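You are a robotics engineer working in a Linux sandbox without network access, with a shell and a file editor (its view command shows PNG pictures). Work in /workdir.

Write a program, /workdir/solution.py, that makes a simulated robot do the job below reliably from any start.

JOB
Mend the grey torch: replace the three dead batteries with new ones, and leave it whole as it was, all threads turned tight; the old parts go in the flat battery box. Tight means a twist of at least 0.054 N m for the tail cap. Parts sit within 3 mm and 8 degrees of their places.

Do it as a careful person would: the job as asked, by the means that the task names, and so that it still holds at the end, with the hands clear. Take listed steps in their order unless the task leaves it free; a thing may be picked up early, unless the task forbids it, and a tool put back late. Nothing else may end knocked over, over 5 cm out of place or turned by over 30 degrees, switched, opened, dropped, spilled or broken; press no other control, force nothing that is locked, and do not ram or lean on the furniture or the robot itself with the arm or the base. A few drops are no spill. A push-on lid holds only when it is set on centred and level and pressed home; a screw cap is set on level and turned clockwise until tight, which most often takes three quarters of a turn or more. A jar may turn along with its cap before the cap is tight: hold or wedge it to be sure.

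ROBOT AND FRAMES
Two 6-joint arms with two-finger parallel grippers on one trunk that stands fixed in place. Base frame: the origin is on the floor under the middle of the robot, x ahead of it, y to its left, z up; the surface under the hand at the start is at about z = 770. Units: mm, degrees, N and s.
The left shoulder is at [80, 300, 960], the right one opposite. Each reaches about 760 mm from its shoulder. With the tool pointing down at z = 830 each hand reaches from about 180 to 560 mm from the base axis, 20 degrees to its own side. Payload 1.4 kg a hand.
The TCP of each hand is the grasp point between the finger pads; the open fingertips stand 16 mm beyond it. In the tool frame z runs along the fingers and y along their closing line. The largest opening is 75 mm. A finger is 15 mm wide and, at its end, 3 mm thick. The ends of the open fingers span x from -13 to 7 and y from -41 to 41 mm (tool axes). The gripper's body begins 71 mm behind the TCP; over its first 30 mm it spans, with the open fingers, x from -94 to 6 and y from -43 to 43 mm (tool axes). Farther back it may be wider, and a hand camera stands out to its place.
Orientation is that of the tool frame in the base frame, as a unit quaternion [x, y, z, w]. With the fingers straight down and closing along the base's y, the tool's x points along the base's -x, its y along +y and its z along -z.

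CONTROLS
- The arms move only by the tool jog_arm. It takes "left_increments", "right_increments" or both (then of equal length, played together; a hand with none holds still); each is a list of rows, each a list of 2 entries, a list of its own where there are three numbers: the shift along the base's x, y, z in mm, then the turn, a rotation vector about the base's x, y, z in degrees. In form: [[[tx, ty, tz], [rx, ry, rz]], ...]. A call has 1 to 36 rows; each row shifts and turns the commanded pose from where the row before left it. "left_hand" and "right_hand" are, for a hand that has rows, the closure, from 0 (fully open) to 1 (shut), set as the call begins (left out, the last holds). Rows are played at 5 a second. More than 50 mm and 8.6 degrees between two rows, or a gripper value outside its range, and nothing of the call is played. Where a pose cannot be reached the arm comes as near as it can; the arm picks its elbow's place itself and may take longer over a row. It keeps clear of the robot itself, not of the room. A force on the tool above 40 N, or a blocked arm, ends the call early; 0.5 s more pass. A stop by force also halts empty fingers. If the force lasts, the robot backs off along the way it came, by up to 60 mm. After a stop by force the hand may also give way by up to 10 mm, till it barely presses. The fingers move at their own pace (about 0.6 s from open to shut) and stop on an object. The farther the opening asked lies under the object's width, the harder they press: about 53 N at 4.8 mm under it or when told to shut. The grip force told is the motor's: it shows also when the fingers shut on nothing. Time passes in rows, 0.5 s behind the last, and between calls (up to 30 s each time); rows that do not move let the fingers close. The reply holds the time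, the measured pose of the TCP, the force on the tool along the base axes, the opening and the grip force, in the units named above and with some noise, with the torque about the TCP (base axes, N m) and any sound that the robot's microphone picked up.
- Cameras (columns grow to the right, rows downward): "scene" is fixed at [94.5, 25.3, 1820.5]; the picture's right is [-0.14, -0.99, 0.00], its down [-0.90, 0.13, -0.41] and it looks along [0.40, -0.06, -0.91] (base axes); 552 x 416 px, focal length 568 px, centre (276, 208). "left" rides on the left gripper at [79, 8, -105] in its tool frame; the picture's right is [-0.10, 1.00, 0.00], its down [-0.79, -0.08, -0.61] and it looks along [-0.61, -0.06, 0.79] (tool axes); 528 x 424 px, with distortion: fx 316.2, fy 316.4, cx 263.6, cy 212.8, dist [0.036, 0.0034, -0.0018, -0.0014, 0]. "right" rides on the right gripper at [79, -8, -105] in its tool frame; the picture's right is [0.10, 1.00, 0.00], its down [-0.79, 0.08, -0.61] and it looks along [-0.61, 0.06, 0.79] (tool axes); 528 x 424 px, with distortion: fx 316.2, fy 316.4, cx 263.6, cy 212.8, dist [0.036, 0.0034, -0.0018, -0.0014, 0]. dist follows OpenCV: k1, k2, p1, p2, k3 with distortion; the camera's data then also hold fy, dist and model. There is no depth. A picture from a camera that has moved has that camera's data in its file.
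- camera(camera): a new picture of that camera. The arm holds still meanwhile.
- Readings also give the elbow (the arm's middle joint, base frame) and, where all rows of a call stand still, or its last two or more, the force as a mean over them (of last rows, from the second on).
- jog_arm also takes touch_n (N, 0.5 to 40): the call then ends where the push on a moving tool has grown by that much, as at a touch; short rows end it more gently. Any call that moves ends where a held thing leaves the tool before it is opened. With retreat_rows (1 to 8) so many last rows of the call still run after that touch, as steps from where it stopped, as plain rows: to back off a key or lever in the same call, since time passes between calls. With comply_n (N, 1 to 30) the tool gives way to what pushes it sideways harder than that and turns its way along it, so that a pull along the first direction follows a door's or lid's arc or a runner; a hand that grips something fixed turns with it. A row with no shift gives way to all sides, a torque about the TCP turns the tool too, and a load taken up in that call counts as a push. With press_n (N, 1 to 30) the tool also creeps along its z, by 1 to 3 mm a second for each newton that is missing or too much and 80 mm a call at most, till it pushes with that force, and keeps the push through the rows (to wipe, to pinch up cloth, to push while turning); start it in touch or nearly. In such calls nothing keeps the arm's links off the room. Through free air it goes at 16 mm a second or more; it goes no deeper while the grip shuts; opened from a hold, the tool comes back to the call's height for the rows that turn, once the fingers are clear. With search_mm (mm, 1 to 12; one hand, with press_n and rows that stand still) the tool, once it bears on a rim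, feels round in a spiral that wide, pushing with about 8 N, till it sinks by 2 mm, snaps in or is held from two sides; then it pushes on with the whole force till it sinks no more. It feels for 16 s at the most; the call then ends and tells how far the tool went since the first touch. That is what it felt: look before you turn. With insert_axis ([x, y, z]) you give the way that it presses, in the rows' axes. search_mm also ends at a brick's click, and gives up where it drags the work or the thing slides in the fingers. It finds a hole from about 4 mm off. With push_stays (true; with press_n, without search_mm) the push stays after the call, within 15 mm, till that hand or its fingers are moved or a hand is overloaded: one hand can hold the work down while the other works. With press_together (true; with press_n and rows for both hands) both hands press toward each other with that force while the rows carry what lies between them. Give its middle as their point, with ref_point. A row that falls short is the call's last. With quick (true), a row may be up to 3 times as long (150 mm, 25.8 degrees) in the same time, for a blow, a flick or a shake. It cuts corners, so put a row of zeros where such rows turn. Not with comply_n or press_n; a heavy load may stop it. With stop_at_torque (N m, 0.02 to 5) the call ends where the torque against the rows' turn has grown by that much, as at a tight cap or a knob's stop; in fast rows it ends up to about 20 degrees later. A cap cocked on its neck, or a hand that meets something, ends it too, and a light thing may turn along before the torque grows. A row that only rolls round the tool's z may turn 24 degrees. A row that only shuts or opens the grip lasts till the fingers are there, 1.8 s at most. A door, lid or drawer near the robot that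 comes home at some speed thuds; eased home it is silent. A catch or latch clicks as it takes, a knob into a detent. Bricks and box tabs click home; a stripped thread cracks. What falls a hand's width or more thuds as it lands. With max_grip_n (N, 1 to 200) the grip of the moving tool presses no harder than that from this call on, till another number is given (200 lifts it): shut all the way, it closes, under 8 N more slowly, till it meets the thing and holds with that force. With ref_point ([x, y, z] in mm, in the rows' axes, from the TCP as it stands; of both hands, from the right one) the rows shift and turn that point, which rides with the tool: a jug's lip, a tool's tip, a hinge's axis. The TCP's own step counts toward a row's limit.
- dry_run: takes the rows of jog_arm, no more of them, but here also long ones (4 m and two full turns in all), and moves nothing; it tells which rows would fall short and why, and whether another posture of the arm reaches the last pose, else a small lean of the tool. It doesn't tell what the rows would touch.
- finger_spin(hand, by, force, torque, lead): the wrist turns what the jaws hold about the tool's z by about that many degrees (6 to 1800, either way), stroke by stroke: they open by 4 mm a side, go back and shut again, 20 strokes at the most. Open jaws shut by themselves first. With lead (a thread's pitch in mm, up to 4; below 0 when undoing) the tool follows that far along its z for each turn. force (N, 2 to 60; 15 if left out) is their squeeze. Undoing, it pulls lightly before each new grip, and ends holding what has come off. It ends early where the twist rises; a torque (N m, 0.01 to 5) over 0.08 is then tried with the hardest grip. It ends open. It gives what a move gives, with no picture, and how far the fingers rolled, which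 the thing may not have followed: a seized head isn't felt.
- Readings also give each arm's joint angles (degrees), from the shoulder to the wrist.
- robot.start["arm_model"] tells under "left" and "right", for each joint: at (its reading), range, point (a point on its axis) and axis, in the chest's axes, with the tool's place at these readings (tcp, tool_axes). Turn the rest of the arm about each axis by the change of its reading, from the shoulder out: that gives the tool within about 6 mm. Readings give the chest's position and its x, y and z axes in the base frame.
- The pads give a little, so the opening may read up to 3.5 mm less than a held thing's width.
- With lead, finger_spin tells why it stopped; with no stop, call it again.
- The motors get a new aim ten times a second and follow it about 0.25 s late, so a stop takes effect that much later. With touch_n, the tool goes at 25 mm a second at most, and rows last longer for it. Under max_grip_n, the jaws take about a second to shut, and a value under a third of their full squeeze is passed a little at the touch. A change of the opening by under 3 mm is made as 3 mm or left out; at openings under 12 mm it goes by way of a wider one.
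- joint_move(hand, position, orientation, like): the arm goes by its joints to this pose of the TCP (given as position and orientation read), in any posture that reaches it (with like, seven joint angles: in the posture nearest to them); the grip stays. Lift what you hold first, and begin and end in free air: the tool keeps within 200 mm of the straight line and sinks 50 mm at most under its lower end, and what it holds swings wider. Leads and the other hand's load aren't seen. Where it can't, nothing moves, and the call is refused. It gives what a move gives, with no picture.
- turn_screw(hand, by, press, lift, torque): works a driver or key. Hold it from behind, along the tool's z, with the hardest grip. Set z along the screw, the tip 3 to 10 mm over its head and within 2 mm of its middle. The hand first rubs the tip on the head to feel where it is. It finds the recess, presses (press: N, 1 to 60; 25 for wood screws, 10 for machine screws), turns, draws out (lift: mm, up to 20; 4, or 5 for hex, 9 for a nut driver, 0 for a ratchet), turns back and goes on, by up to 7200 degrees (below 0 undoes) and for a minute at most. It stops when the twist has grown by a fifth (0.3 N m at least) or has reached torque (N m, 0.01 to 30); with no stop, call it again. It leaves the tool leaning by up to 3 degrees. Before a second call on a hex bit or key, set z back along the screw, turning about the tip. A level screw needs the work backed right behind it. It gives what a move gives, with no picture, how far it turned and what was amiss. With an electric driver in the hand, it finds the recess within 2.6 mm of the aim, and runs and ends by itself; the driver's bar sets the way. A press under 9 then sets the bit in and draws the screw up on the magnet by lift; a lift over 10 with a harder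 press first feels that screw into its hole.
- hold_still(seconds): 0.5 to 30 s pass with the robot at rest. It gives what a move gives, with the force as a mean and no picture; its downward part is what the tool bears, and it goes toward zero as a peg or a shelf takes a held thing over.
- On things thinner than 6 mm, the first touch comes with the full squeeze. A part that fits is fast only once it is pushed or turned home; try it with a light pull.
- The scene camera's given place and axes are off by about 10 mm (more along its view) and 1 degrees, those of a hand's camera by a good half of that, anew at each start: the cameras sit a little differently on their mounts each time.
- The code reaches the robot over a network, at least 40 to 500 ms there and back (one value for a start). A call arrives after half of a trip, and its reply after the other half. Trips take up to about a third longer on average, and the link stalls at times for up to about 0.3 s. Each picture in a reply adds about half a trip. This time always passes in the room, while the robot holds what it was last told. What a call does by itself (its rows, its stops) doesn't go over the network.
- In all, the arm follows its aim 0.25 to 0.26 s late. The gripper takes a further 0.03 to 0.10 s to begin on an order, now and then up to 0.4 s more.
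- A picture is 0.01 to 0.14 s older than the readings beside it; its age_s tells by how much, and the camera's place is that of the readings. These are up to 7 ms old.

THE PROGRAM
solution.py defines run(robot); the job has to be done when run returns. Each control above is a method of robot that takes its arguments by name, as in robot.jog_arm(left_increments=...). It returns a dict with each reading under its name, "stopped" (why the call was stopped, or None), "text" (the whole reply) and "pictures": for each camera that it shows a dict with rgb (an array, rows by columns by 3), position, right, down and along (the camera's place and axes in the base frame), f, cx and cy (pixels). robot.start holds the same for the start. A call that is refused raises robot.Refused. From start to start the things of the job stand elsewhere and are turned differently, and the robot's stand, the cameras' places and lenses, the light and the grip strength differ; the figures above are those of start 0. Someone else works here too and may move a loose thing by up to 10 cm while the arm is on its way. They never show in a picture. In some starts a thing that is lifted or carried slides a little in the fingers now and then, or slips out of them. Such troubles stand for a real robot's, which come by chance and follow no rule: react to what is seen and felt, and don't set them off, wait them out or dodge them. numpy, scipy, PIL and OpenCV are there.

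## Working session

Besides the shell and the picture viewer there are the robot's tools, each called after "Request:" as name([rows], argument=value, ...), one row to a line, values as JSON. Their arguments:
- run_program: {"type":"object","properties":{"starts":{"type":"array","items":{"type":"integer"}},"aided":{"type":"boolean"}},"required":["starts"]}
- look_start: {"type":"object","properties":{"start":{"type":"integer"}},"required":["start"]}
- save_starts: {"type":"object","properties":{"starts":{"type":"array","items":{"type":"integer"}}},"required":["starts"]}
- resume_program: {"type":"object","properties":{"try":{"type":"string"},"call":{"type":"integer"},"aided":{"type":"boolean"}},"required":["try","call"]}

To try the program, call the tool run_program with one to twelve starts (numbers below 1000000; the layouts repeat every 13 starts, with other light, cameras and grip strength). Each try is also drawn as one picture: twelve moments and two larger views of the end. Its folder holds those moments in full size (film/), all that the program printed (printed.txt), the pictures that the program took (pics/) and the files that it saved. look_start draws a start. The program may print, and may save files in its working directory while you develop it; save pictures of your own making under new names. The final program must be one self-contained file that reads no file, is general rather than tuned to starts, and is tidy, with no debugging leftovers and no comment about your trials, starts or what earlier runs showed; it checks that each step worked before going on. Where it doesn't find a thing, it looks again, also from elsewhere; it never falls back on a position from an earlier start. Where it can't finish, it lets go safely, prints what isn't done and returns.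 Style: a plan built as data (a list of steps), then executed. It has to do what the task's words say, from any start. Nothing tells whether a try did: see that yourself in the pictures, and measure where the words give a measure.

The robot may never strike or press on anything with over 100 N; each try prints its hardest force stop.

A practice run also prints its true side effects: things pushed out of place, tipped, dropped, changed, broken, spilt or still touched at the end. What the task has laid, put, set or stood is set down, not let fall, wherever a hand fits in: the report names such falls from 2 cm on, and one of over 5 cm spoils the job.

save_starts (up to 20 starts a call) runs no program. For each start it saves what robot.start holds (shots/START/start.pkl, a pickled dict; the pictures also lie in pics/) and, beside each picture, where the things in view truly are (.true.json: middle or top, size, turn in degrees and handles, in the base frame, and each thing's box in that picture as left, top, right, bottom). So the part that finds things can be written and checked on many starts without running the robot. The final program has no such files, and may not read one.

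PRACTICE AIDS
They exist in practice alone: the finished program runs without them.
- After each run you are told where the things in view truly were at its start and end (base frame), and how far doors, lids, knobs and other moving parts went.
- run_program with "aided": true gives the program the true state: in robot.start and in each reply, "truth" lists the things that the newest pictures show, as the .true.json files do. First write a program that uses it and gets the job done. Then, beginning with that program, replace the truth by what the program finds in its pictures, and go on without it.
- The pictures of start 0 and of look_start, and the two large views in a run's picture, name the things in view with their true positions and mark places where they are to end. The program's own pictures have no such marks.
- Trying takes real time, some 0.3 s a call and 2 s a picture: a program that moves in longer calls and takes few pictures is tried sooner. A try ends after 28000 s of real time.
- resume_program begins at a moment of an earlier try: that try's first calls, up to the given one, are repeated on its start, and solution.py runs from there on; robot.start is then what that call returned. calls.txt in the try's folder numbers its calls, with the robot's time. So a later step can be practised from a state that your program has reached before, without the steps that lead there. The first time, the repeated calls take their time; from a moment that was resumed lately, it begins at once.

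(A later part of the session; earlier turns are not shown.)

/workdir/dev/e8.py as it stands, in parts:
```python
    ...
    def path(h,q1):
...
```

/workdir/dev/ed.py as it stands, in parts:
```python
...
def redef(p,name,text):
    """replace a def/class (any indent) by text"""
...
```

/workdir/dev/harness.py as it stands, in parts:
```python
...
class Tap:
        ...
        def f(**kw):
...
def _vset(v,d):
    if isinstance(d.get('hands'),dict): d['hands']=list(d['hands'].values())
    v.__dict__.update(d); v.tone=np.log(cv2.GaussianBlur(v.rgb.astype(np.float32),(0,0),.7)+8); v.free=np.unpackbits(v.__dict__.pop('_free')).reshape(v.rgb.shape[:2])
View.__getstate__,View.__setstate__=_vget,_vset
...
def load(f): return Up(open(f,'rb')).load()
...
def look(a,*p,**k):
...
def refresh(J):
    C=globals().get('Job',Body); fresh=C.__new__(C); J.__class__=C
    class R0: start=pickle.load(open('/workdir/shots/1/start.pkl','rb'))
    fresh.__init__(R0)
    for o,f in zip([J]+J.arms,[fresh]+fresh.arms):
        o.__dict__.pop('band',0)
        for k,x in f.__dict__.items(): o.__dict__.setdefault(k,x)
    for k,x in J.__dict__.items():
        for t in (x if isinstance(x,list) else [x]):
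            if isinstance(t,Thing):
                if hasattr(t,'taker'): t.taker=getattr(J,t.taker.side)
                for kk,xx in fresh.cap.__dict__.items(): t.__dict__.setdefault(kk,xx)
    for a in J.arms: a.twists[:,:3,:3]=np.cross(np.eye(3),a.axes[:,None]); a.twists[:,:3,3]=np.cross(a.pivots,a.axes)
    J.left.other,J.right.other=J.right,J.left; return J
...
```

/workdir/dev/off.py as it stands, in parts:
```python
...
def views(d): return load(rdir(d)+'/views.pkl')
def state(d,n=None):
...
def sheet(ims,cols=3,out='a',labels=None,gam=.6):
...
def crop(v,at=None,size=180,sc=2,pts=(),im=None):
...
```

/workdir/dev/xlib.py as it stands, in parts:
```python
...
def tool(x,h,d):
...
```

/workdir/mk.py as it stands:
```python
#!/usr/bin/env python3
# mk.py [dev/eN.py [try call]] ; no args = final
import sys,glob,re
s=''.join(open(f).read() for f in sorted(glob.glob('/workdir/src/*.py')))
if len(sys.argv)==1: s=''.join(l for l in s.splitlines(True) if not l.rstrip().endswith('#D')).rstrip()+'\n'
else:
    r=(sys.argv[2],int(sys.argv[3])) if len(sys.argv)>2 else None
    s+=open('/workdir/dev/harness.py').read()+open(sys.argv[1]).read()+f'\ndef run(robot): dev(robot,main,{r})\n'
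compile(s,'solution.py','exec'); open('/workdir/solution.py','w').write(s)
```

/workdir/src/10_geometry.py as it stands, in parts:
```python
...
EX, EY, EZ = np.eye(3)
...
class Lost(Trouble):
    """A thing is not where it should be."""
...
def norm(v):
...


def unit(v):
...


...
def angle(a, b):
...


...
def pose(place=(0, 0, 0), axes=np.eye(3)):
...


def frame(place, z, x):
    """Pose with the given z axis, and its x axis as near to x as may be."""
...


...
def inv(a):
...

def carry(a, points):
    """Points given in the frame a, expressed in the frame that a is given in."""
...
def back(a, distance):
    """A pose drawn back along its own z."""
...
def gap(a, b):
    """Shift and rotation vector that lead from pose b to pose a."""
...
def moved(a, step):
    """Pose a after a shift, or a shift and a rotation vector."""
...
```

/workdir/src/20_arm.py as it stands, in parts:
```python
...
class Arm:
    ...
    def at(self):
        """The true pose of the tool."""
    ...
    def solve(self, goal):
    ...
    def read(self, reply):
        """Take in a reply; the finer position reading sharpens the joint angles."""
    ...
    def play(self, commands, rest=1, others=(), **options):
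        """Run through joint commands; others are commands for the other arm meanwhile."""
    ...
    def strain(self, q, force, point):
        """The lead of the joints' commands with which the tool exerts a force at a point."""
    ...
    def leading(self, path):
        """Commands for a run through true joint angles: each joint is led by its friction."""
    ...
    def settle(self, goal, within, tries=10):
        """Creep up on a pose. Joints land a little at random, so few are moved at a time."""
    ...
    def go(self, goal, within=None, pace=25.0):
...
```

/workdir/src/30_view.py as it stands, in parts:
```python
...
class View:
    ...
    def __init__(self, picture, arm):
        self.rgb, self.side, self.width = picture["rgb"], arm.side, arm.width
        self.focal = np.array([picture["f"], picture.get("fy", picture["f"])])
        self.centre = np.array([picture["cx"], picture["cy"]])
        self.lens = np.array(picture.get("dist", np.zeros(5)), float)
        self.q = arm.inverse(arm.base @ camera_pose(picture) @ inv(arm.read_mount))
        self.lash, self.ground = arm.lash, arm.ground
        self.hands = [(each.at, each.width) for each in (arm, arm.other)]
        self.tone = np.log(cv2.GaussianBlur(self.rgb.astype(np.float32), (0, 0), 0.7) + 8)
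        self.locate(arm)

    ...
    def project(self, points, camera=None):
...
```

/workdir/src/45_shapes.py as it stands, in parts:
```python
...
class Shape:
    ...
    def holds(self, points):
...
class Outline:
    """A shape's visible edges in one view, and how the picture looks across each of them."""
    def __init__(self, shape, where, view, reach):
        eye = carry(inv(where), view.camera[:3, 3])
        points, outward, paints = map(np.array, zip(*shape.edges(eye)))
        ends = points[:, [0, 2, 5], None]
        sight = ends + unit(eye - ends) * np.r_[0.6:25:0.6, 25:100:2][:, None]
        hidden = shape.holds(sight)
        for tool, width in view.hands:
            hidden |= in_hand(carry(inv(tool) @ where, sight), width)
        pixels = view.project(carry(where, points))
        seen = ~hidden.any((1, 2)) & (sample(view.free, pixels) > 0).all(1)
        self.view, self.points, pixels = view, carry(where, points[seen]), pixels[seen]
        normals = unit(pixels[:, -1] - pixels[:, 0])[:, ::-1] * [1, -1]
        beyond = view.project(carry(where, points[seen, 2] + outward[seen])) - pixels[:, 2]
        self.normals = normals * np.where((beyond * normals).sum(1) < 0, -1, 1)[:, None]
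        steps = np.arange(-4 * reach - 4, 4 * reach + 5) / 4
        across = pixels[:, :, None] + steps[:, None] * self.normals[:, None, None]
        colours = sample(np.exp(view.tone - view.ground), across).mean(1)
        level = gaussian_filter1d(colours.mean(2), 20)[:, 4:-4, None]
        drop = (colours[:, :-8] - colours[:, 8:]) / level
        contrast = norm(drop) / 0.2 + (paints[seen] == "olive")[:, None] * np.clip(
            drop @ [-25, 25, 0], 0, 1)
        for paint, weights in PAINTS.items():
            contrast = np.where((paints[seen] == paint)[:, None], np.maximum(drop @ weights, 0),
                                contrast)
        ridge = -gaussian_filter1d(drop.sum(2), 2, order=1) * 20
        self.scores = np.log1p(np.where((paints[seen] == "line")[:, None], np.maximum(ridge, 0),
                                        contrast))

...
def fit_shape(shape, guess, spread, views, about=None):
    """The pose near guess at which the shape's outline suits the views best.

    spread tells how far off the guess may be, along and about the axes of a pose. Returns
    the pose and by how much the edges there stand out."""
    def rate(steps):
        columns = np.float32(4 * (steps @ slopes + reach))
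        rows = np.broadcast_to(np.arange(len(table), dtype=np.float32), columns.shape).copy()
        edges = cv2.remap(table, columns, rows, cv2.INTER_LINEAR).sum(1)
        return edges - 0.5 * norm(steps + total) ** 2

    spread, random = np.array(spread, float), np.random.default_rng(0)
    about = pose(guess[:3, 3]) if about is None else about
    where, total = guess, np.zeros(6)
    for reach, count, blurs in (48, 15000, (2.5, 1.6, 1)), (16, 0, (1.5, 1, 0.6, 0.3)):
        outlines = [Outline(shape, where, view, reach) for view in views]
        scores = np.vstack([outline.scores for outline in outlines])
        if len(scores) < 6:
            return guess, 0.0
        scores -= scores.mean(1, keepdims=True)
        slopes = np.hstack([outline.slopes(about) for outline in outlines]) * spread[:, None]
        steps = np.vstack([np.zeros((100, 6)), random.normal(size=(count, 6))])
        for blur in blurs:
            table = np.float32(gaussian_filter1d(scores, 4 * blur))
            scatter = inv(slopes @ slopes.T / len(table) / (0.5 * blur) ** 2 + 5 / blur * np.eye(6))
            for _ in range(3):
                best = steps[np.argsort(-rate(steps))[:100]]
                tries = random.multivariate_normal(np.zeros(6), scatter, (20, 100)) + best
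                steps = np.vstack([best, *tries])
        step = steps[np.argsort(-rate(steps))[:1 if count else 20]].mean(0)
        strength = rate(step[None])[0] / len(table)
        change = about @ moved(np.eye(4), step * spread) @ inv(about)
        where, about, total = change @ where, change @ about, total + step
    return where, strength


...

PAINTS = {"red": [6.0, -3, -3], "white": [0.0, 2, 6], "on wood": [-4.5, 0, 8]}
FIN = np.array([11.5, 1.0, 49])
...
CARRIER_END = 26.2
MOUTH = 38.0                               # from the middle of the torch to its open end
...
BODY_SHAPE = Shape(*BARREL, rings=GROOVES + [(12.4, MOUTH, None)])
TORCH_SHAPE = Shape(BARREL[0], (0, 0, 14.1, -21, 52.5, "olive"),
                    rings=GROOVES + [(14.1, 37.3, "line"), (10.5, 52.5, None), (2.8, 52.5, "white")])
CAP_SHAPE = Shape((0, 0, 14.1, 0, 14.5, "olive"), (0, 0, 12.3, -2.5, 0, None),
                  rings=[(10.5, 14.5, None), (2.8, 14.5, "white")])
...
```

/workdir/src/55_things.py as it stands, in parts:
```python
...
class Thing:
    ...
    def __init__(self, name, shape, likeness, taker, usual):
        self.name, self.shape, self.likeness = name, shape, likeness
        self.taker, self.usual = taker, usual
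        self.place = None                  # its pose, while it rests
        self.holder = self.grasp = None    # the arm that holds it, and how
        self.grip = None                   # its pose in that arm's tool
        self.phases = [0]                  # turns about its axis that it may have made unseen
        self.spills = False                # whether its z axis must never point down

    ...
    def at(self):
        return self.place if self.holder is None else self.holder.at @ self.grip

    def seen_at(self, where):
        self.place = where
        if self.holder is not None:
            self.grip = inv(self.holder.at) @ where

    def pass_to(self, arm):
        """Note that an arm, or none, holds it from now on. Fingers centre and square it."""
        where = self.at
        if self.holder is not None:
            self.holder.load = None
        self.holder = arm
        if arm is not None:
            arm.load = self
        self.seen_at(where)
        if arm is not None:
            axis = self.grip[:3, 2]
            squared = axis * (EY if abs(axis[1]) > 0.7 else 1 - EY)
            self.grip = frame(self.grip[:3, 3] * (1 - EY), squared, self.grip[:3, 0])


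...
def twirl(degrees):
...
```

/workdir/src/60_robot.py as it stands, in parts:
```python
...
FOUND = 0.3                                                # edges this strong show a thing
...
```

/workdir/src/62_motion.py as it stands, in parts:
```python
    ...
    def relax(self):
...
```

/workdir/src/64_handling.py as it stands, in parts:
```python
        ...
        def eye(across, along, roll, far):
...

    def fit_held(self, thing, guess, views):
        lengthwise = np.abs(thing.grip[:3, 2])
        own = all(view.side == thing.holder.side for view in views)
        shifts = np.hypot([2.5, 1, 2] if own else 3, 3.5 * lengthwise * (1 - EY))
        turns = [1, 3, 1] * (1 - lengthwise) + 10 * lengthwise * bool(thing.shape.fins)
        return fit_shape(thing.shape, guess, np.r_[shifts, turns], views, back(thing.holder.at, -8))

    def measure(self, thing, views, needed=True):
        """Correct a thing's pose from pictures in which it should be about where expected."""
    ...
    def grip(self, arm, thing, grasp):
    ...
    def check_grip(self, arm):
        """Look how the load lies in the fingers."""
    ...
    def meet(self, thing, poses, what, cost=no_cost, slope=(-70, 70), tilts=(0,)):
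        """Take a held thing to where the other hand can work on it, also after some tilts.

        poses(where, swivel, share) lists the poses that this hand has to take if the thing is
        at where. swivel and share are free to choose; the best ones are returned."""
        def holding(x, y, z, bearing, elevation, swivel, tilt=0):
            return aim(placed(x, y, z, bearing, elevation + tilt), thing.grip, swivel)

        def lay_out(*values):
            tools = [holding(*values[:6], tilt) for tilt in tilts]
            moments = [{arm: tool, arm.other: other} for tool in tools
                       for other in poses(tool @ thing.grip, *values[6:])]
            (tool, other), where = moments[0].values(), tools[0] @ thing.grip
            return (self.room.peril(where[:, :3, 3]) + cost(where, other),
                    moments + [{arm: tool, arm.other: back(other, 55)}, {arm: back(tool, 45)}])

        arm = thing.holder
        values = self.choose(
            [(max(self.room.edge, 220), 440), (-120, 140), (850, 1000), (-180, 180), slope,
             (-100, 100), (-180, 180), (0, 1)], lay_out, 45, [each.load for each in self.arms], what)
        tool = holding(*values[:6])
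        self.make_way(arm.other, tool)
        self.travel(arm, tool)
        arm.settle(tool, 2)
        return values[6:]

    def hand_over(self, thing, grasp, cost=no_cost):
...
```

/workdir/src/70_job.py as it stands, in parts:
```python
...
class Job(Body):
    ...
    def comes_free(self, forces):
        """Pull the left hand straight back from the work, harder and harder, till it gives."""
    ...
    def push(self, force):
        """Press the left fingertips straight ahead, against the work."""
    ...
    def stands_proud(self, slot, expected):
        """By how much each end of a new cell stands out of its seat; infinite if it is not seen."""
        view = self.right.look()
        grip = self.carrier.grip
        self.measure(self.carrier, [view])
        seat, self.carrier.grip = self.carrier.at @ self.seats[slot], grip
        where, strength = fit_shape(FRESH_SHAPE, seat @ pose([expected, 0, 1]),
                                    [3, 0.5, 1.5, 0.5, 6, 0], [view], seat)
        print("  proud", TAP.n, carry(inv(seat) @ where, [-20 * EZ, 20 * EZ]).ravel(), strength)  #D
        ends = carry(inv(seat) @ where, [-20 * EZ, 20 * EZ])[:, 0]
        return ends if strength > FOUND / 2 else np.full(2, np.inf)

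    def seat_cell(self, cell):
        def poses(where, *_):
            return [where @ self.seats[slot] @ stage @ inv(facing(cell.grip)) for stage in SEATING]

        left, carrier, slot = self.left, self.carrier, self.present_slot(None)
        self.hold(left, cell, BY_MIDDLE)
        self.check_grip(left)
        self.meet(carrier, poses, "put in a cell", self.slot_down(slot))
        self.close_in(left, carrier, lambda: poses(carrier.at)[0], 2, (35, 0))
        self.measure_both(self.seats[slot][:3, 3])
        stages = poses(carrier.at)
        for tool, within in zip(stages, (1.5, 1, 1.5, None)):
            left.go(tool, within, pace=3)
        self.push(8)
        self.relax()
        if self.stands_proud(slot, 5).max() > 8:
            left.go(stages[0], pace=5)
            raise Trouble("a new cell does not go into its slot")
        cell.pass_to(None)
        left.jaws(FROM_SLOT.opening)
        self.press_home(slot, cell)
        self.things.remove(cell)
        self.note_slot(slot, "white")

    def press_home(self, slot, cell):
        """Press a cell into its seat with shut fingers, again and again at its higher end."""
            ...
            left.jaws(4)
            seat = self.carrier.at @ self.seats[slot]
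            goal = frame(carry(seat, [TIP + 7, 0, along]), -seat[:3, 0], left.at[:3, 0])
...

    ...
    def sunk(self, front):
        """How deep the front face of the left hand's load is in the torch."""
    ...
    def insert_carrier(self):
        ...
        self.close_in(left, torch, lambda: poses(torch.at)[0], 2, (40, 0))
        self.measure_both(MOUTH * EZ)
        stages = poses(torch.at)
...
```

```bash
cd /workdir && ./lg | grep -v '^ *[~^]*$'; ./sv.py 035 220 1.3 5
```

```text
 choose pick up the tail cap [172.4 0.44] 0.51
 measure 271 tail cap [-0.91 1.85 -0.12 -0.02 -0.04 -0. ] 0.71
 measure 273 tail cap [ 0.3 0.54 0.15 -0.03 -0.02 0. ] 0.65
 measure 275 tail cap [ 0.02 -0.16 -0.51 0.01 0.02 0. ] 0.65
 grip 279 tail cap 28.2
 measure 281 tail cap [-0.4 0.34 1.19 0.05 0.01 -0. ] 0.65
 choose turn the cap [397.13 49.7 853.07 118.27 43.28 4.2 26.62 0.71] 1.81
 measure 288 torch [ 3.78 -0.07 -2.42 0.41 1.35 -0.87] 0.5
 measure 292 torch [-0.2 -0.25 0.22 0.06 0.3 -0.21] 0.47
 measure 295 torch [-0.14 0.57 7.11 1.47 1.14 -0.27] 0.53
 measure 295 torch [ 1.71 -0.46 -2.38 -0.87 -0.12 -0.26] 0.44
 measure 295 tail cap [ 3. -0.15 -1.93 -1.14 1.02 -1.46] 0.36
== mark 295 t=584 before cap
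 sunk 300 [ 1.61 -0.75 6.59] 8.925779236144436
 sunk 302 [1.05 0.87 1.04] 1.4013551042351875
 T torch [408.0, 42.0, 849.0] yaw 52.0 tilt 47 [807.0, 891.0] 
 T tail cap [393.0, 78.0, 879.0] yaw -130.0 tilt 47 [859.0, 900.0] 
 sunk 304 [1.07 0.91 0.88] 1.3787967449488538
pushed M -0.05 Mr 0.024 lag6 0.11 F -3.4 w 28.0 depth -45.6
 sunk 307 [ 9.57 -4.98 1.58] 2.703359087358018
first M -0.113 Mr 0.009 lag6 -0.18 F -1.9 w 28.0 depth -46.5
 T torch [406.0, 41.0, 849.0] yaw 52.0 tilt 47 [807.0, 891.0] 
 T tail cap [398.0, 86.0, 874.0] yaw 67.0 tilt 47 [853.0, 895.0] 
back M -0.015 Mr -0.037 lag6 0.97 F -1.0 w 46.0 depth -41.4
 measure 314 torch [-0.09 -0.66 2.64 -1.64 -1.37 0.47] 0.28
 T torch [406.0, 41.0, 849.0] yaw 52.0 tilt 47 [807.0, 891.0] 
 T tail cap [456.0, 117.0, 779.0] yaw 5.0 tilt 0 [770.0, 788.0] 
stroke0 M -0.033 Mr -0.024 lag6 -0.31 F 2.9 w 0.0 depth -42.8
stroke0 M -0.083 Mr -0.019 lag6 -0.44 F 2.3 w 0.0 depth -41.7
back M 0.015 Mr 0.008 lag6 0.92 F -1.2 w 45.6 depth -40.8
 measure 327 torch [-2.74 0.6 1.24 -1.02 0.13 -0.51] 0.28
 T torch [405.0, 42.0, 848.0] yaw 52.0 tilt 47 [806.0, 890.0] 
 T tail cap [456.0, 117.0, 779.0] yaw 5.0 tilt 0 [770.0, 788.0] 
stroke1 M -0.017 Mr -0.009 lag6 -0.18 F 3.7 w 0.0 depth -41.2
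stroke1 M -0.055 Mr -0.013 lag6 -0.55 F 2.9 w 0.0 depth -41.1
back M -0.013 Mr -0.046 lag6 0.83 F -2.2 w 46.4 depth -40.9
 measure 338 torch [-1.17 0.87 -0.04 1.14 1.62 -0.84] 0.3
 T torch [405.0, 42.0, 848.0] yaw 52.0 tilt 47 [806.0, 890.0] 
 T tail cap [456.0, 117.0, 779.0] yaw 5.0 tilt 0 [770.0, 788.0] 
stroke2 M -0.026 Mr -0.03 lag6 -0.17 F 3.0 w 0.0 depth -41.4
stroke2 M -0.109 Mr 0.013 lag6 -0.66 F 2.4 w 0.0 depth -40.2
back M -0.028 Mr -0.015 lag6 0.72 F 0.5 w 45.6 depth -40.3
 measure 349 torch [ 0.86 -0.3 -0.24 -0.18 -0.31 0.18] 0.27
 T torch [405.0, 42.0, 848.0] yaw 53.0 tilt 47 [805.0, 890.0] 
 T tail cap [456.0, 117.0, 779.0] yaw 5.0 tilt 0 [770.0, 788.0] 
stroke3 M -0.071 Mr 0.016 lag6 -0.36 F 2.7 w 0.0 depth -40.3
stroke3 M -0.113 Mr 0.002 lag6 -0.67 F 2.7 w 0.0 depth -41.5
back M -0.005 Mr 0.036 lag6 0.72 F -1.0 w 45.6 depth -40.7
 measure 359 torch [-0.74 2.42 2.18 2.35 1.47 -0.23] 0.31
 T torch [405.0, 42.0, 847.0] yaw 53.0 tilt 47 [805.0, 889.0] 
 T tail cap [456.0, 117.0, 779.0] yaw 5.0 tilt 0 [770.0, 788.0] 
stroke4 M -0.053 Mr 0.0 lag6 0.02 F 2.5 w 0.0 depth -41.9
stroke4 M -0.087 Mr 0.022 lag6 -0.39 F 3.0 w 0.0 depth -41.1
back M -0.019 Mr -0.023 lag6 0.86 F -2.0 w 46.2 depth -40.6
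 measure 373 torch [ 2.02 -0.46 -1.38 -1.94 -1.73 0.63] 0.29
 T torch [405.0, 42.0, 847.0] yaw 53.0 tilt 47 [805.0, 889.0] 
 T tail cap [456.0, 117.0, 779.0] yaw 5.0 tilt 0 [770.0, 788.0] 
stroke5 M -0.053 Mr 0.001 lag6 -0.53 F 2.9 w 0.8 depth -41.8
stroke5 M -0.096 Mr 0.016 lag6 -0.28 F 3.5 w 0.8 depth -41.4
== mark 381 t=795 end
```

View /workdir/v/a.png

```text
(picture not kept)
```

```bash
cd /workdir && cat > dev/tmp.py <<'E'
exec(open('/workdir/dev/off.py').read())
V=views('035'); ims=[];L=[]
for n in (281,292,294,295):
    v=V[n]; F=v.fits
    ims.append(crop(v,carry(v.tool,[22,0,8]) if n==295 else carry(v.tool,[0,0,25]),190 if n==295 else 130,2.6 if n==295 else 3.8,[Outline(f[0],f[2],v,2).points for f in F])); L.append(n)
for n in (301,303): v=V[n]; ims.append(crop(v,carry(v.tool,[32,0,8]),190,2.6)); L.append(n)
sheet(ims,3,labels=L)
j=state('035',295); print(j.torch.grip.round(2),j.cap.grip.round(2)); print((inv(V[295].tool)@V[295].fits[0][2]).round(2))
E
python dev/tmp.py
```

```text
[[ -0.11  -0.     0.99 -14.46]
 [  0.41  -0.91   0.04   3.45]
 [  0.91   0.41   0.1    8.12]
 [  0.     0.     0.     1.  ]] [[ 0.91 -0.41 -0.04 -1.84]
 [-0.41 -0.91 -0.   -0.13]
 [-0.03  0.02 -1.   20.31]
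 [ 0.    0.    0.    1.  ]]
[[-0.05 -0.02  1.   -6.44]
 [ 0.41 -0.91  0.   -0.5 ]
 [ 0.91  0.41  0.05  3.19]
 [ 0.    0.    0.    1.  ]]
```

View /workdir/v/a.png

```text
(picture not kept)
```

```bash
cd /workdir
cat > dev/tmp.py <<'E'
exec(open('/workdir/dev/off.py').read())
for run in ('028','034','035'):
  V=views(run)
  for n,v in V.items():
    if run=='035' and n>295: break
    T={t['name']:np.array(t.get('centre',t.get('top'))) for t in v.truth}
    for sh,g,w,s in getattr(v,'fits',[]):
        if sh in(BODY_SHAPE,TORCH_SHAPE) and 'torch' in T: e=w[:3,3]-T['torch']; nm='torch'
        elif sh is CAP_SHAPE and 'tail cap' in T: e=carry(w,6.5*EZ)-T['tail cap']; nm='cap'
        else: continue
        u=unit(w[:3,3]-v.tool[:3,3]-v.tool[:3,:3]@[79,0,-105]); e=e-[-3.3,0,-2.8]
        print(run,n,v.side[0],nm,v.tag.split('/')[-2],e.round(1),'along',(e@u).round(1),round(s,2),'view angle',angle(-u,w[:3,2]).round())
E
python dev/tmp.py
```

```text
028 84 l torch scan [-0.5 -0.8  0.3] along -0.5 0.48 view angle 27.0
028 84 l torch scan [ 151.9 -220.8    2. ] along 146.6 0.1 view angle 35.0
028 84 l torch scan [ 256.9 -358.3    0.5] along 357.4 0.09 view angle 55.0
028 84 l torch scan [-11.3  33.4 -37.4] along 49.9 0.12 view angle 120.0
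028 84 l torch scan [-15.7  40.5 -33.7] along 51.2 0.11 view angle 58.0
028 84 l torch scan [   3.3 -512.3  -35.1] along 442.7 0.21 view angle 35.0
028 84 l torch scan [   6.1 -513.4  -33.5] along 443.7 0.17 view angle 146.0
028 87 l torch pick [ 0.2 -0.   2.7] along -2.5 0.57 view angle 21.0
028 89 l torch pick [0.3 0.2 2.7] along -2.6 0.61 view angle 25.0
028 92 l torch pick [0.5 0.5 3. ] along -2.9 0.69 view angle 28.0
028 106 r torch hand_over [1.6 0.7 1.9] along -1.6 0.71 view angle 61.0
028 112 r torch hand_over [ 1.1 -0.5  3. ] along -3.0 0.69 view angle 58.0
028 115 r torch hand_over [-1.2  2.   3. ] along -2.9 0.69 view angle 53.0
028 133 l torch unscrew_cap [-0.3  4.6  3.1] along -5.4 0.61 view angle 18.0
028 137 l torch unscrew_cap [0.6 1.6 0.8] along -1.7 0.62 view angle 24.0
028 140 l torch unscrew_cap [-0.1  2.1  0.8] along -2.2 0.75 view angle 26.0
028 148 l torch main [0.1 1.9 0.9] along -2.1 0.74 view angle 25.0
028 158 l torch main [-0.2  2.6  1.6] along -3.0 0.68 view angle 26.0
028 172 l torch main [-0.  -0.4  0.1] along 0.4 0.7 view angle 28.0
028 183 l torch main [-0.3 -0.5  0.8] along 0.2 0.75 view angle 27.0
028 193 l cap set_down [-1.4 -0.6 -1.4] along 1.1 0.6 view angle 34.0
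028 205 l cap put_down [-1.4 -1.7  1.6] along -2.0 0.74 view angle 25.0
034 244 l torch insert_carrier [ 1.1 -0.8  0.5] along 0.1 0.68 view angle 68.0
034 247 l torch insert_carrier [ 0.7 -0.8  0.8] along -0.3 0.61 view angle 65.0
034 249 l torch measure_both [ 0.9 -0.9  1.2] along -0.5 0.65 view angle 66.0
034 250 r torch measure_both [ 1.9 -1.3 -1.4] along 1.9 0.58 view angle 55.0
035 271 l cap pick [-2.3  0.1  1.5] along -2.3 0.71 view angle 24.0
035 273 l cap pick [-2.   0.7  1.7] along -2.4 0.65 view angle 27.0
035 275 l cap pick [-2.   0.5  1.2] along -2.1 0.65 view angle 33.0
035 281 l cap main [-3.3 -0.1  2.8] along -4.1 0.65 view angle 33.0
035 288 l torch main [ 1.7  0.2 -1.7] along 2.2 0.5 view angle 28.0
035 292 l torch main [ 2.3 -0.1 -1.6] along 2.7 0.47 view angle 30.0
035 294 l torch measure_both [ 4.  -0.6 -4. ] along 5.6 0.44 view angle 31.0
035 295 r torch measure_both [ 0.3 -0.6  5.6] along -5.6 0.53 view angle 55.0
035 295 r cap measure_both [ 1.6 -0.1 -1.2] along 0.6 0.36 view angle 76.0
```

```bash
cd /workdir && cat > dev/tmp.py <<'E'
import sys; sys.path.insert(0,'/workdir/dev'); from ed import *
sub('45','''    spread tells how far off the guess may be, along and about the axes of a pose. Returns
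    the pose and by how much the edges there stand out."""''','''    spread tells how far off the guess may be, along and about the axes of a pose; a seventh
    unknown lets light make the outline look wider or narrower. Returns the pose and by how
    much the edges there stand out."""''',
'where, total = guess, np.zeros(6)','where, total = guess, np.zeros(7)',
'''        steps = np.vstack([np.zeros((100, 6)), random.normal(size=(count, 6))])''','''        slopes = np.vstack([slopes, np.full(len(scores), SWELL)])
        steps = np.vstack([np.zeros((100, 7)), random.normal(size=(count, 7))])''',
'5 / blur * np.eye(6)','5 / blur * np.eye(7)','step * spread) @ inv(about)','step[:6] * spread) @ inv(about)',
'PAINTS = {','SWELL = 0.8                                # pixels\nPAINTS = {')
E
python dev/tmp.py; cat > dev/t26.py <<'E'
exec(open('/workdir/dev/off.py').read())
C=[]
for run in ('028','034','035'):
  for n,v in views(run).items():
    if run=='035' and n>295 or n<100: continue
    T={t['name']:np.array(t.get('centre',t.get('top'))) for t in v.truth}
    for sh,g,w,s in getattr(v,'fits',[]):
        if sh in(BODY_SHAPE,TORCH_SHAPE) and 'torch' in T:
            w=w.copy(); w[:3,3]=T['torch']+[-3,0,-1.5]; v.camera=v.tool@getattr(state('034',268) if 'J' not in globals() else J,v.side).mount; J=state('034',268) if 'J' not in globals() else J; C.append((n,v,sh,w))
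for SWELL in (0.001,0.5,1,2):
    R=np.random.default_rng(0); E=[]
    for n,v,sh,w in C:
        for k in range(2):
            g=moved(w,R.normal(0,1.5,3)); f,s=fit_shape(sh,g,[3,3,4,2,2,0],[v],g); u=unit(w[:3,3]-v.camera[:3,3]); e=f[:3,3]-w[:3,3]; E.append([e@u,norm(e-u*(e@u)),s])
    E=np.array(E); print(SWELL,np.sqrt((E**2).mean(0)),E[::2,0].round(0))
E
python dev/t26.py
```

```text
Traceback (most recent call last):
  File "/workdir/dev/t26.py", line 14, in <module>
    g=moved(w,R.normal(0,1.5,3)); f,s=fit_shape(sh,g,[3,3,4,2,2,0],[v],g); u=unit(w[:3,3]-v.camera[:3,3]); e=f[:3,3]-w[:3,3]; E.append([e@u,norm(e-u*(e@u)),s])
                                      ~~~~~~~~~^^^^^^^^^^^^^^^^^^^^^^^^^^
  File "<string>", line 41, in fit_shape
  File "<string>", line 792, in fit_shape
  File "numpy/random/_generator.pyx", line 3890, in numpy.random._generator.Generator.multivariate_normal
ValueError: mean and cov must have same length
```

```bash
cd /workdir && sed -i 's/random.multivariate_normal(np.zeros(6)/random.multivariate_normal(np.zeros(7)/' src/45_shapes.py && python dev/t26.py
```

```text
0.001 [2.36 1.26 0.66] [-2. -2. -3. -4. -3. -1. -2. -3.  1.  1. -1.  0.  0.  0.  3.  3.  1. -5.]
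0.5 [2.45 1.29 0.66] [-2. -0. -3. -5. -3. -1. -2. -4.  2.  2. -1.  1.  0. -0.  4.  4.  1. -3.]
1 [2.4  1.28 0.66] [-2.  1. -3. -4. -3. -1. -3. -4.  2.  2. -0.  1.  1. -0.  3.  4.  1. -3.]
2 [2.64 1.28 0.67] [-2.  1. -3. -4. -3. -1. -4. -4.  2.  2. -0. -4.  1.  0.  3.  4.  1. -3.]
```

```bash
cd /workdir && cat > dev/tmp.py <<'E'
import sys; sys.path.insert(0,'/workdir/dev'); from ed import *
sub('45','''    spread tells how far off the guess may be, along and about the axes of a pose; a seventh
    unknown lets light make the outline look wider or narrower. Returns the pose and by how
    much the edges there stand out."""''','''    spread tells how far off the guess may be, along and about the axes of a pose. Returns
    the pose and by how much the edges there stand out."""''',
'where, total = guess, np.zeros(7)','where, total = guess, np.zeros(6)',
'''        slopes = np.vstack([slopes, np.full(len(scores), SWELL)])
        steps = np.vstack([np.zeros((100, 7)), random.normal(size=(count, 7))])''','''        steps = np.vstack([np.zeros((100, 6)), random.normal(size=(count, 6))])''',
'5 / blur * np.eye(7)','5 / blur * np.eye(6)','step[:6] * spread) @ inv(about)','step * spread) @ inv(about)',
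'SWELL = 0.8                                # pixels\n','','np.zeros(7), scatter','np.zeros(6), scatter',
'''        pixels = view.project(carry(where, points))
''','''        for other, place in view.loads:
            hidden |= other.holds(carry(inv(place) @ where, sight)) & (other is not shape)
        pixels = view.project(carry(where, points))
''')
sub('30','''        self.tone =''','''        self.loads = [(each.load.shape, each.load.at) for each in (arm, arm.other) if each.load]
        self.tone =''')
sub('/workdir/dev/harness.py',"    v.__dict__.update(d);","    v.loads=[]; v.__dict__.update(d);",
"                for kk,xx in fresh.cap","                t.__dict__.setdefault('sighted',t.grip)\n                for kk,xx in fresh.cap")
sub('55','''        self.grip = None                   # its pose in that arm's tool
''','''        self.grip = None                   # its pose in that arm's tool,
        self.sighted = None                # and the same as the other hand last saw it
''','self.holder.at @ self.grip\n','self.holder.at @ self.sighted\n')
redef('55','seen_at','''
    def seen_at(self, where):
        self.place = where
        if self.holder is not None:
            self.sighted = inv(self.holder.at) @ where

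    def squared(self):
        """Its grip, centred and squared as the fingers make it."""
        axis = self.grip[:3, 2]
        axis = axis * (EY if abs(axis[1]) > 0.7 else 1 - EY)
        return frame(self.grip[:3, 3] * (1 - EY), axis, self.grip[:3, 0])
''')
redef('55','pass_to','''
    def pass_to(self, arm):
        """Note that an arm, or none, holds it from now on."""
        self.place = self.at
        if self.holder is not None:
            self.holder.load = None
        self.holder = arm
        if arm is not None:
            arm.load, self.grip = self, inv(arm.at) @ self.place
            self.grip = self.sighted = self.squared()
''')
redef('64','fit_held','''
    def fit_held(self, thing, guess, views):
        lengthwise = np.abs(thing.grip[:3, 2])
        own = views[0].side == thing.holder.side
        shifts = np.hypot([2, 1, 1.5] if own else 2.5, 3.5 * lengthwise * (1 - EY))
        turns = [1, 3, 1] * (1 - lengthwise) + 10 * lengthwise * bool(thing.shape.fins)
        return fit_shape(thing.shape, guess, np.r_[shifts, turns], views, back(thing.holder.at, -8))
''')
redef('64','measure','''
    def measure(self, thing, view, needed=True):
        """Correct a thing's pose from a picture in which it should be about where expected."""
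        if thing.holder is None:
            fit, guess, least = self.fit_resting, thing.at, FOUND
        else:
            fit, guess, least = self.fit_held, thing.holder.at @ thing.squared(), FOUND / 2
        where, strength = max((fit(thing, guess @ twirl(phase), [view]) for phase in thing.phases),
                              key=lambda each: each[1])
        print("  measure", TAP.n, view.side[0], thing.name, gap(where, thing.at).round(1), round(float(strength), 2))  #D
        if strength > least:
            thing.seen_at(where)
            if thing.holder is None or thing.holder.side == view.side:
                thing.grip, thing.phases = thing.sighted, [0]
        elif needed:
            raise Lost(thing)
        return strength > least
''')
redef('64','measure_both','''
    def measure_both(self, *points):
        """Find how a point of the left hand's load stands to one of the right hand's load.
        Each camera counts for little along its own line of sight."""
        def places():
            return np.array([carry(arm.load.at, point) for arm, point in zip(self.arms, points)])

        spans, weights = [np.subtract(*places())], [np.eye(3) / 4 ** 2]
        for view in self.right.look(), self.left.look():
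            if all([self.measure(arm.load, view, needed=False) for arm in self.arms]):
                rays = unit(places() - view.camera[:3, 3])
                spans.append(np.subtract(*places()))
                weights.append(inv(0.6 ** 2 * np.eye(3) + 3 ** 2 * rays.T @ rays))
        span = inv(sum(weights)) @ sum(map(np.dot, weights, spans))
        work = self.right.load
        print("  both", *[(s @ work.at[:3, :3]).round(1) for s in spans + [span]])  #D
        work.seen_at(moved(work.at, np.subtract(*places()) - span))
''')
import re,glob
for p in glob.glob('/workdir/src/[67]*'):
    s=open(p).read(); s=re.sub(r'(self\.measure\([\w.]+), \[([\w.()]+)\]',r'\1, \2',s); open(p,'w').write(s)
sub('70','''        grip = self.carrier.grip
''','','seat, self.carrier.grip = self.carrier.at @ self.seats[slot], grip','seat = self.carrier.at @ self.seats[slot]',
'measure_both(self.seats[slot][:3, 3])','measure_both(np.zeros(3), self.seats[slot][:3, 3])','measure_both(MOUTH * EZ)','measure_both(-CARRIER_END * EZ, MOUTH * EZ)')
sub('64','''        arm.settle(tool, 2)
''','''        arm.settle(tool, 2)
        self.check_grip(arm)
''')
E
python dev/tmp.py; grep -n "measure(" src/*.py | grep -v def | cut -c1-130 | grep '\['; cat > dev/e20.py <<'E'
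def main(j):
    left,right,torch,cap=j.left,j.right,j.torch,j.cap
    torch.grip=torch.sighted=frame([-6.4,0,6],EX,torch.grip[:3,0])
    def rep(tag):
        left.play([],4); z=left.at[:3,2]
        print(tag,'M',round(left.moment@z,3),'lag6',round((left.command-left.q)[5],2),'F',round(left.force@z,1),'w',left.width); j.sunk(-2.5)
    def truth():
        right.look(); T={t['name']:np.array(t.get('centre',t.get('top'))) for t in TAP.things}; print('   true',(T['tail cap']-T['torch'])@torch.at[:3,:3])
    over=lambda h,t=0:frame(carry(torch.at,(MOUTH+h+2.5)*EZ),torch.at[:3,2],cap.at[:3,0])@twirl(t)@inv(cap.grip)
    j.measure_both(-2.5*EZ,MOUTH*EZ); j.sunk(-2.5); truth()
    left.go(over(8),0.8,pace=3)
    j.measure_both(-2.5*EZ,MOUTH*EZ); j.sunk(-2.5); truth()
    left.go(over(4),0.6,pace=3); j.sunk(-2.5); truth()
    left.go(over(-3),pace=2); rep('on'); truth()
    j.push(3); rep('pushed'); truth()
    for d in (15,30,40):
        here=cap.at; path=left.solve(over(-1,-np.linspace(0,d,d//3)[1:]))
        left.play([c+left.strain(q,-3*here[:3,2],here[:3,3]) for c,q in zip(left.leading(path),path)],2)
        rep('turn'); truth()
    j.relax(); rep('relaxed'); print(j.comes_free([4])); truth()
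E
./mk.py dev/e20.py 035_start3 295
```

```text
src/64_handling.py:101:            if all([self.measure(arm.load, view, needed=False) for arm in self.arms]):
```

Request:
resume_program(try="035_start3", call=295, aided=true)

```text
start 3: the program ran to its end; ended at 630 s after 35 calls; force stops 0; side effects: torch is still touched; torch/cap is still touched; picture: runs/036_start3/film.png
truly, at the start (base frame, mm): torch middle [316.0, 228.0, 822.0], turned -39.0 degrees; new white battery middle [387.0, 355.0, 798.0], turned 149.0 degrees; new white battery middle [386.0, 310.0, 798.0], turned 149.0 degrees; new white battery middle [386.0, 265.0, 798.0], turned 149.0 degrees; tail cap middle [316.0, 228.0, 867.0], turned -39.0 degrees; flat battery box top [556.0, -125.0, 773.0], turned -77.0 degrees; lower case middle [415.0, -305.0, 796.0], turned -90.0 degrees; battery stand middle [404.0, 310.0, 781.0], turned -91.0 degrees; grey torch button middle [316.0, 228.0, 875.0], slid to -0.0 (shut 0.0, open 2.0); assembly board middle [355.0, -305.0, 779.0], turned -90.0 degrees; upper case middle [305.0, -305.0, 792.0], turned -90.0 degrees; grey torch zoom head middle [316.0, 228.0, 786.0], slid to 0.0 (shut 0.0, open 14.0); dynamo middle [415.0, -170.0, 791.0], turned -90.0 degrees; lamp board middle [415.0, -440.0, 794.0], turned -90.0 degrees; test battery box middle [542.0, -280.0, 791.0], turned -95.0 degrees; untested alkaline battery middle [542.0, -306.0, 779.0], turned 17.0 degrees
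truly, at the end (base frame, mm): battery carrier middle [397.0, 50.0, 849.0], turned 147.0 degrees; torch middle [403.0, 40.0, 841.0], turned 52.0 degrees; new white battery middle [387.0, 355.0, 798.0], turned 149.0 degrees; new white battery middle [386.0, 310.0, 798.0], turned 149.0 degrees; new white battery middle [386.0, 265.0, 798.0], turned 149.0 degrees; tail cap middle [371.0, 102.0, 892.0], turned 165.0 degrees; dead battery middle [394.0, 52.0, 843.0], turned -62.0 degrees; dead battery middle [394.0, 47.0, 854.0], turned 118.0 degrees; flat battery box top [556.0, -125.0, 773.0], turned -77.0 degrees; grey torch button middle [368.0, 107.0, 898.0], slid to -0.0 (shut 0.0, open 2.0); grey torch zoom head middle [416.0, 16.0, 817.0], slid to 0.2 (shut 0.0, open 14.0); storage cell middle [405.0, -53.0, 789.0], turned -90.0 degrees; storage cell middle [325.0, -53.0, 789.0], turned -90.0 degrees; small gear middle [415.0, -105.0, 788.0], turned -90.0 degrees; drive gear middle [310.0, -105.0, 792.0], turned -90.0 degrees; dynamo middle [415.0, -170.0, 791.0], turned -90.0 degrees
truly, parts that move: grey torch button slides from 0 (shut) to 2 (open) mm: -0 at the start, -0 to -0 on the way, -0 at the end; grey torch zoom head slides from 0 (shut) to 14 (open) mm: 0 at the start, 0 to 0.2 on the way, 0.2 at the end; grey torch carrier third contact spring slides from 0 (shut) to 3 (open) mm: 1.2 at the start, 1.1 to 1.2 on the way, 1.1 at the end
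```

```bash
cd /workdir && ./lg | grep -v '^ *[~^]*$'; cat > dev/tmp.py <<'E'
exec(open('/workdir/dev/off.py').read())
V=views('last'); ims=[];L=[]
for n,v in V.items():
    F=getattr(v,'fits',[]); r=v.side=='right'
    ims.append(crop(v,carry(v.tool,[32,0,8]) if r else carry(v.tool,[0,0,30]),170 if r else 130,2 if r else 2.6,[Outline(f[0],f[2],v,2).points for f in F])); L.append(n)
sheet(ims,4,labels=L)
E
python dev/tmp.py
```

```text
 measure 297 r tail cap [-1.2 0.5 0.3 2.3 -2.1 2.9] 0.44
 measure 297 r torch [ 1. -1.8 2.1 -2.6 -1.3 -0. ] 0.56
 measure 297 l tail cap [ 1.2 -0.8 -0.3 -2.1 2. -2.8] 0.66
 measure 297 l torch [-1.6 1. -4.9 -1.6 -1.5 0.6] 0.46
 both [ 9.6 -3.6 8. ] [10.8 -2.4 8.9] [ 5.1 -6.5 9.9] [ 4.5 -4.9 11.1]
 sunk 297 [ 4.55 -4.95 11.09] 5.019864854807489
 true [ 3.59 -4.12 59.5 ]
 measure 302 r tail cap [-1.2 0.2 -0.1 0.4 -0.5 0.6] 0.52
 measure 302 r torch [-0.1 -1.2 5.8 1.6 1.5 -0.6] 0.57
 measure 302 l tail cap [ 0.4 0.2 0.9 -0.4 0.3 -0.5] 0.6
 measure 302 l torch [-2.4 3.3 -3.4 -2. -0.8 -0.2] 0.4
 both [0.4 0.5 7.6] [6.6 3.5 4.8] [-0.1 0.3 4.9] [-0.5 1.3 6.8]
 sunk 302 [-0.46 1.29 6.8 ] 1.6010826751263427
 true [-1.24 2.13 57.1 ]
 sunk 308 [0.15 0.61 4.28] 0.2732347239858603
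 true [ 0.03 1.21 53.71]
on M 0.01 lag6 0.91 F -5.3 w 28.2
 sunk 311 [ 0.74 -1.29 -0.4 ] 0.19899984285714967
 true [ 2.02 1. 51.29]
pushed M 0.0 lag6 0.1 F -3.9 w 28.2
 sunk 314 [ 0.8 -1.18 -0.66] 0.19579363181923587
 true [ 2.74 0.77 51.93]
turn M -0.001 lag6 -0.41 F -0.7 w 28.0
 sunk 317 [ 0.32 1.32 -2.37] 0.43444935933958473
 true [ 0.78 1.99 48.68]
turn M -0.029 lag6 -0.26 F -0.6 w 28.0
 sunk 320 [ 3.34 4.66 -2.33] 1.213058902989448
 true [ 4.33 6.02 49.17]
turn M -0.06 lag6 -0.26 F 0.9 w 28.0
 sunk 323 [ 7.99 6.42 -2.32] 1.8937936079523567
 true [ 9.99 6.99 49.25]
relaxed M -0.003 lag6 0.04 F -0.9 w 28.0
 sunk 326 [ 7.82 6.2 -2.08] 1.9348436862626035
 pull 327 4 14.6 28.2
True
 true [ 6.86 2.83 86.1 ]
== mark 330 t=630 end
```

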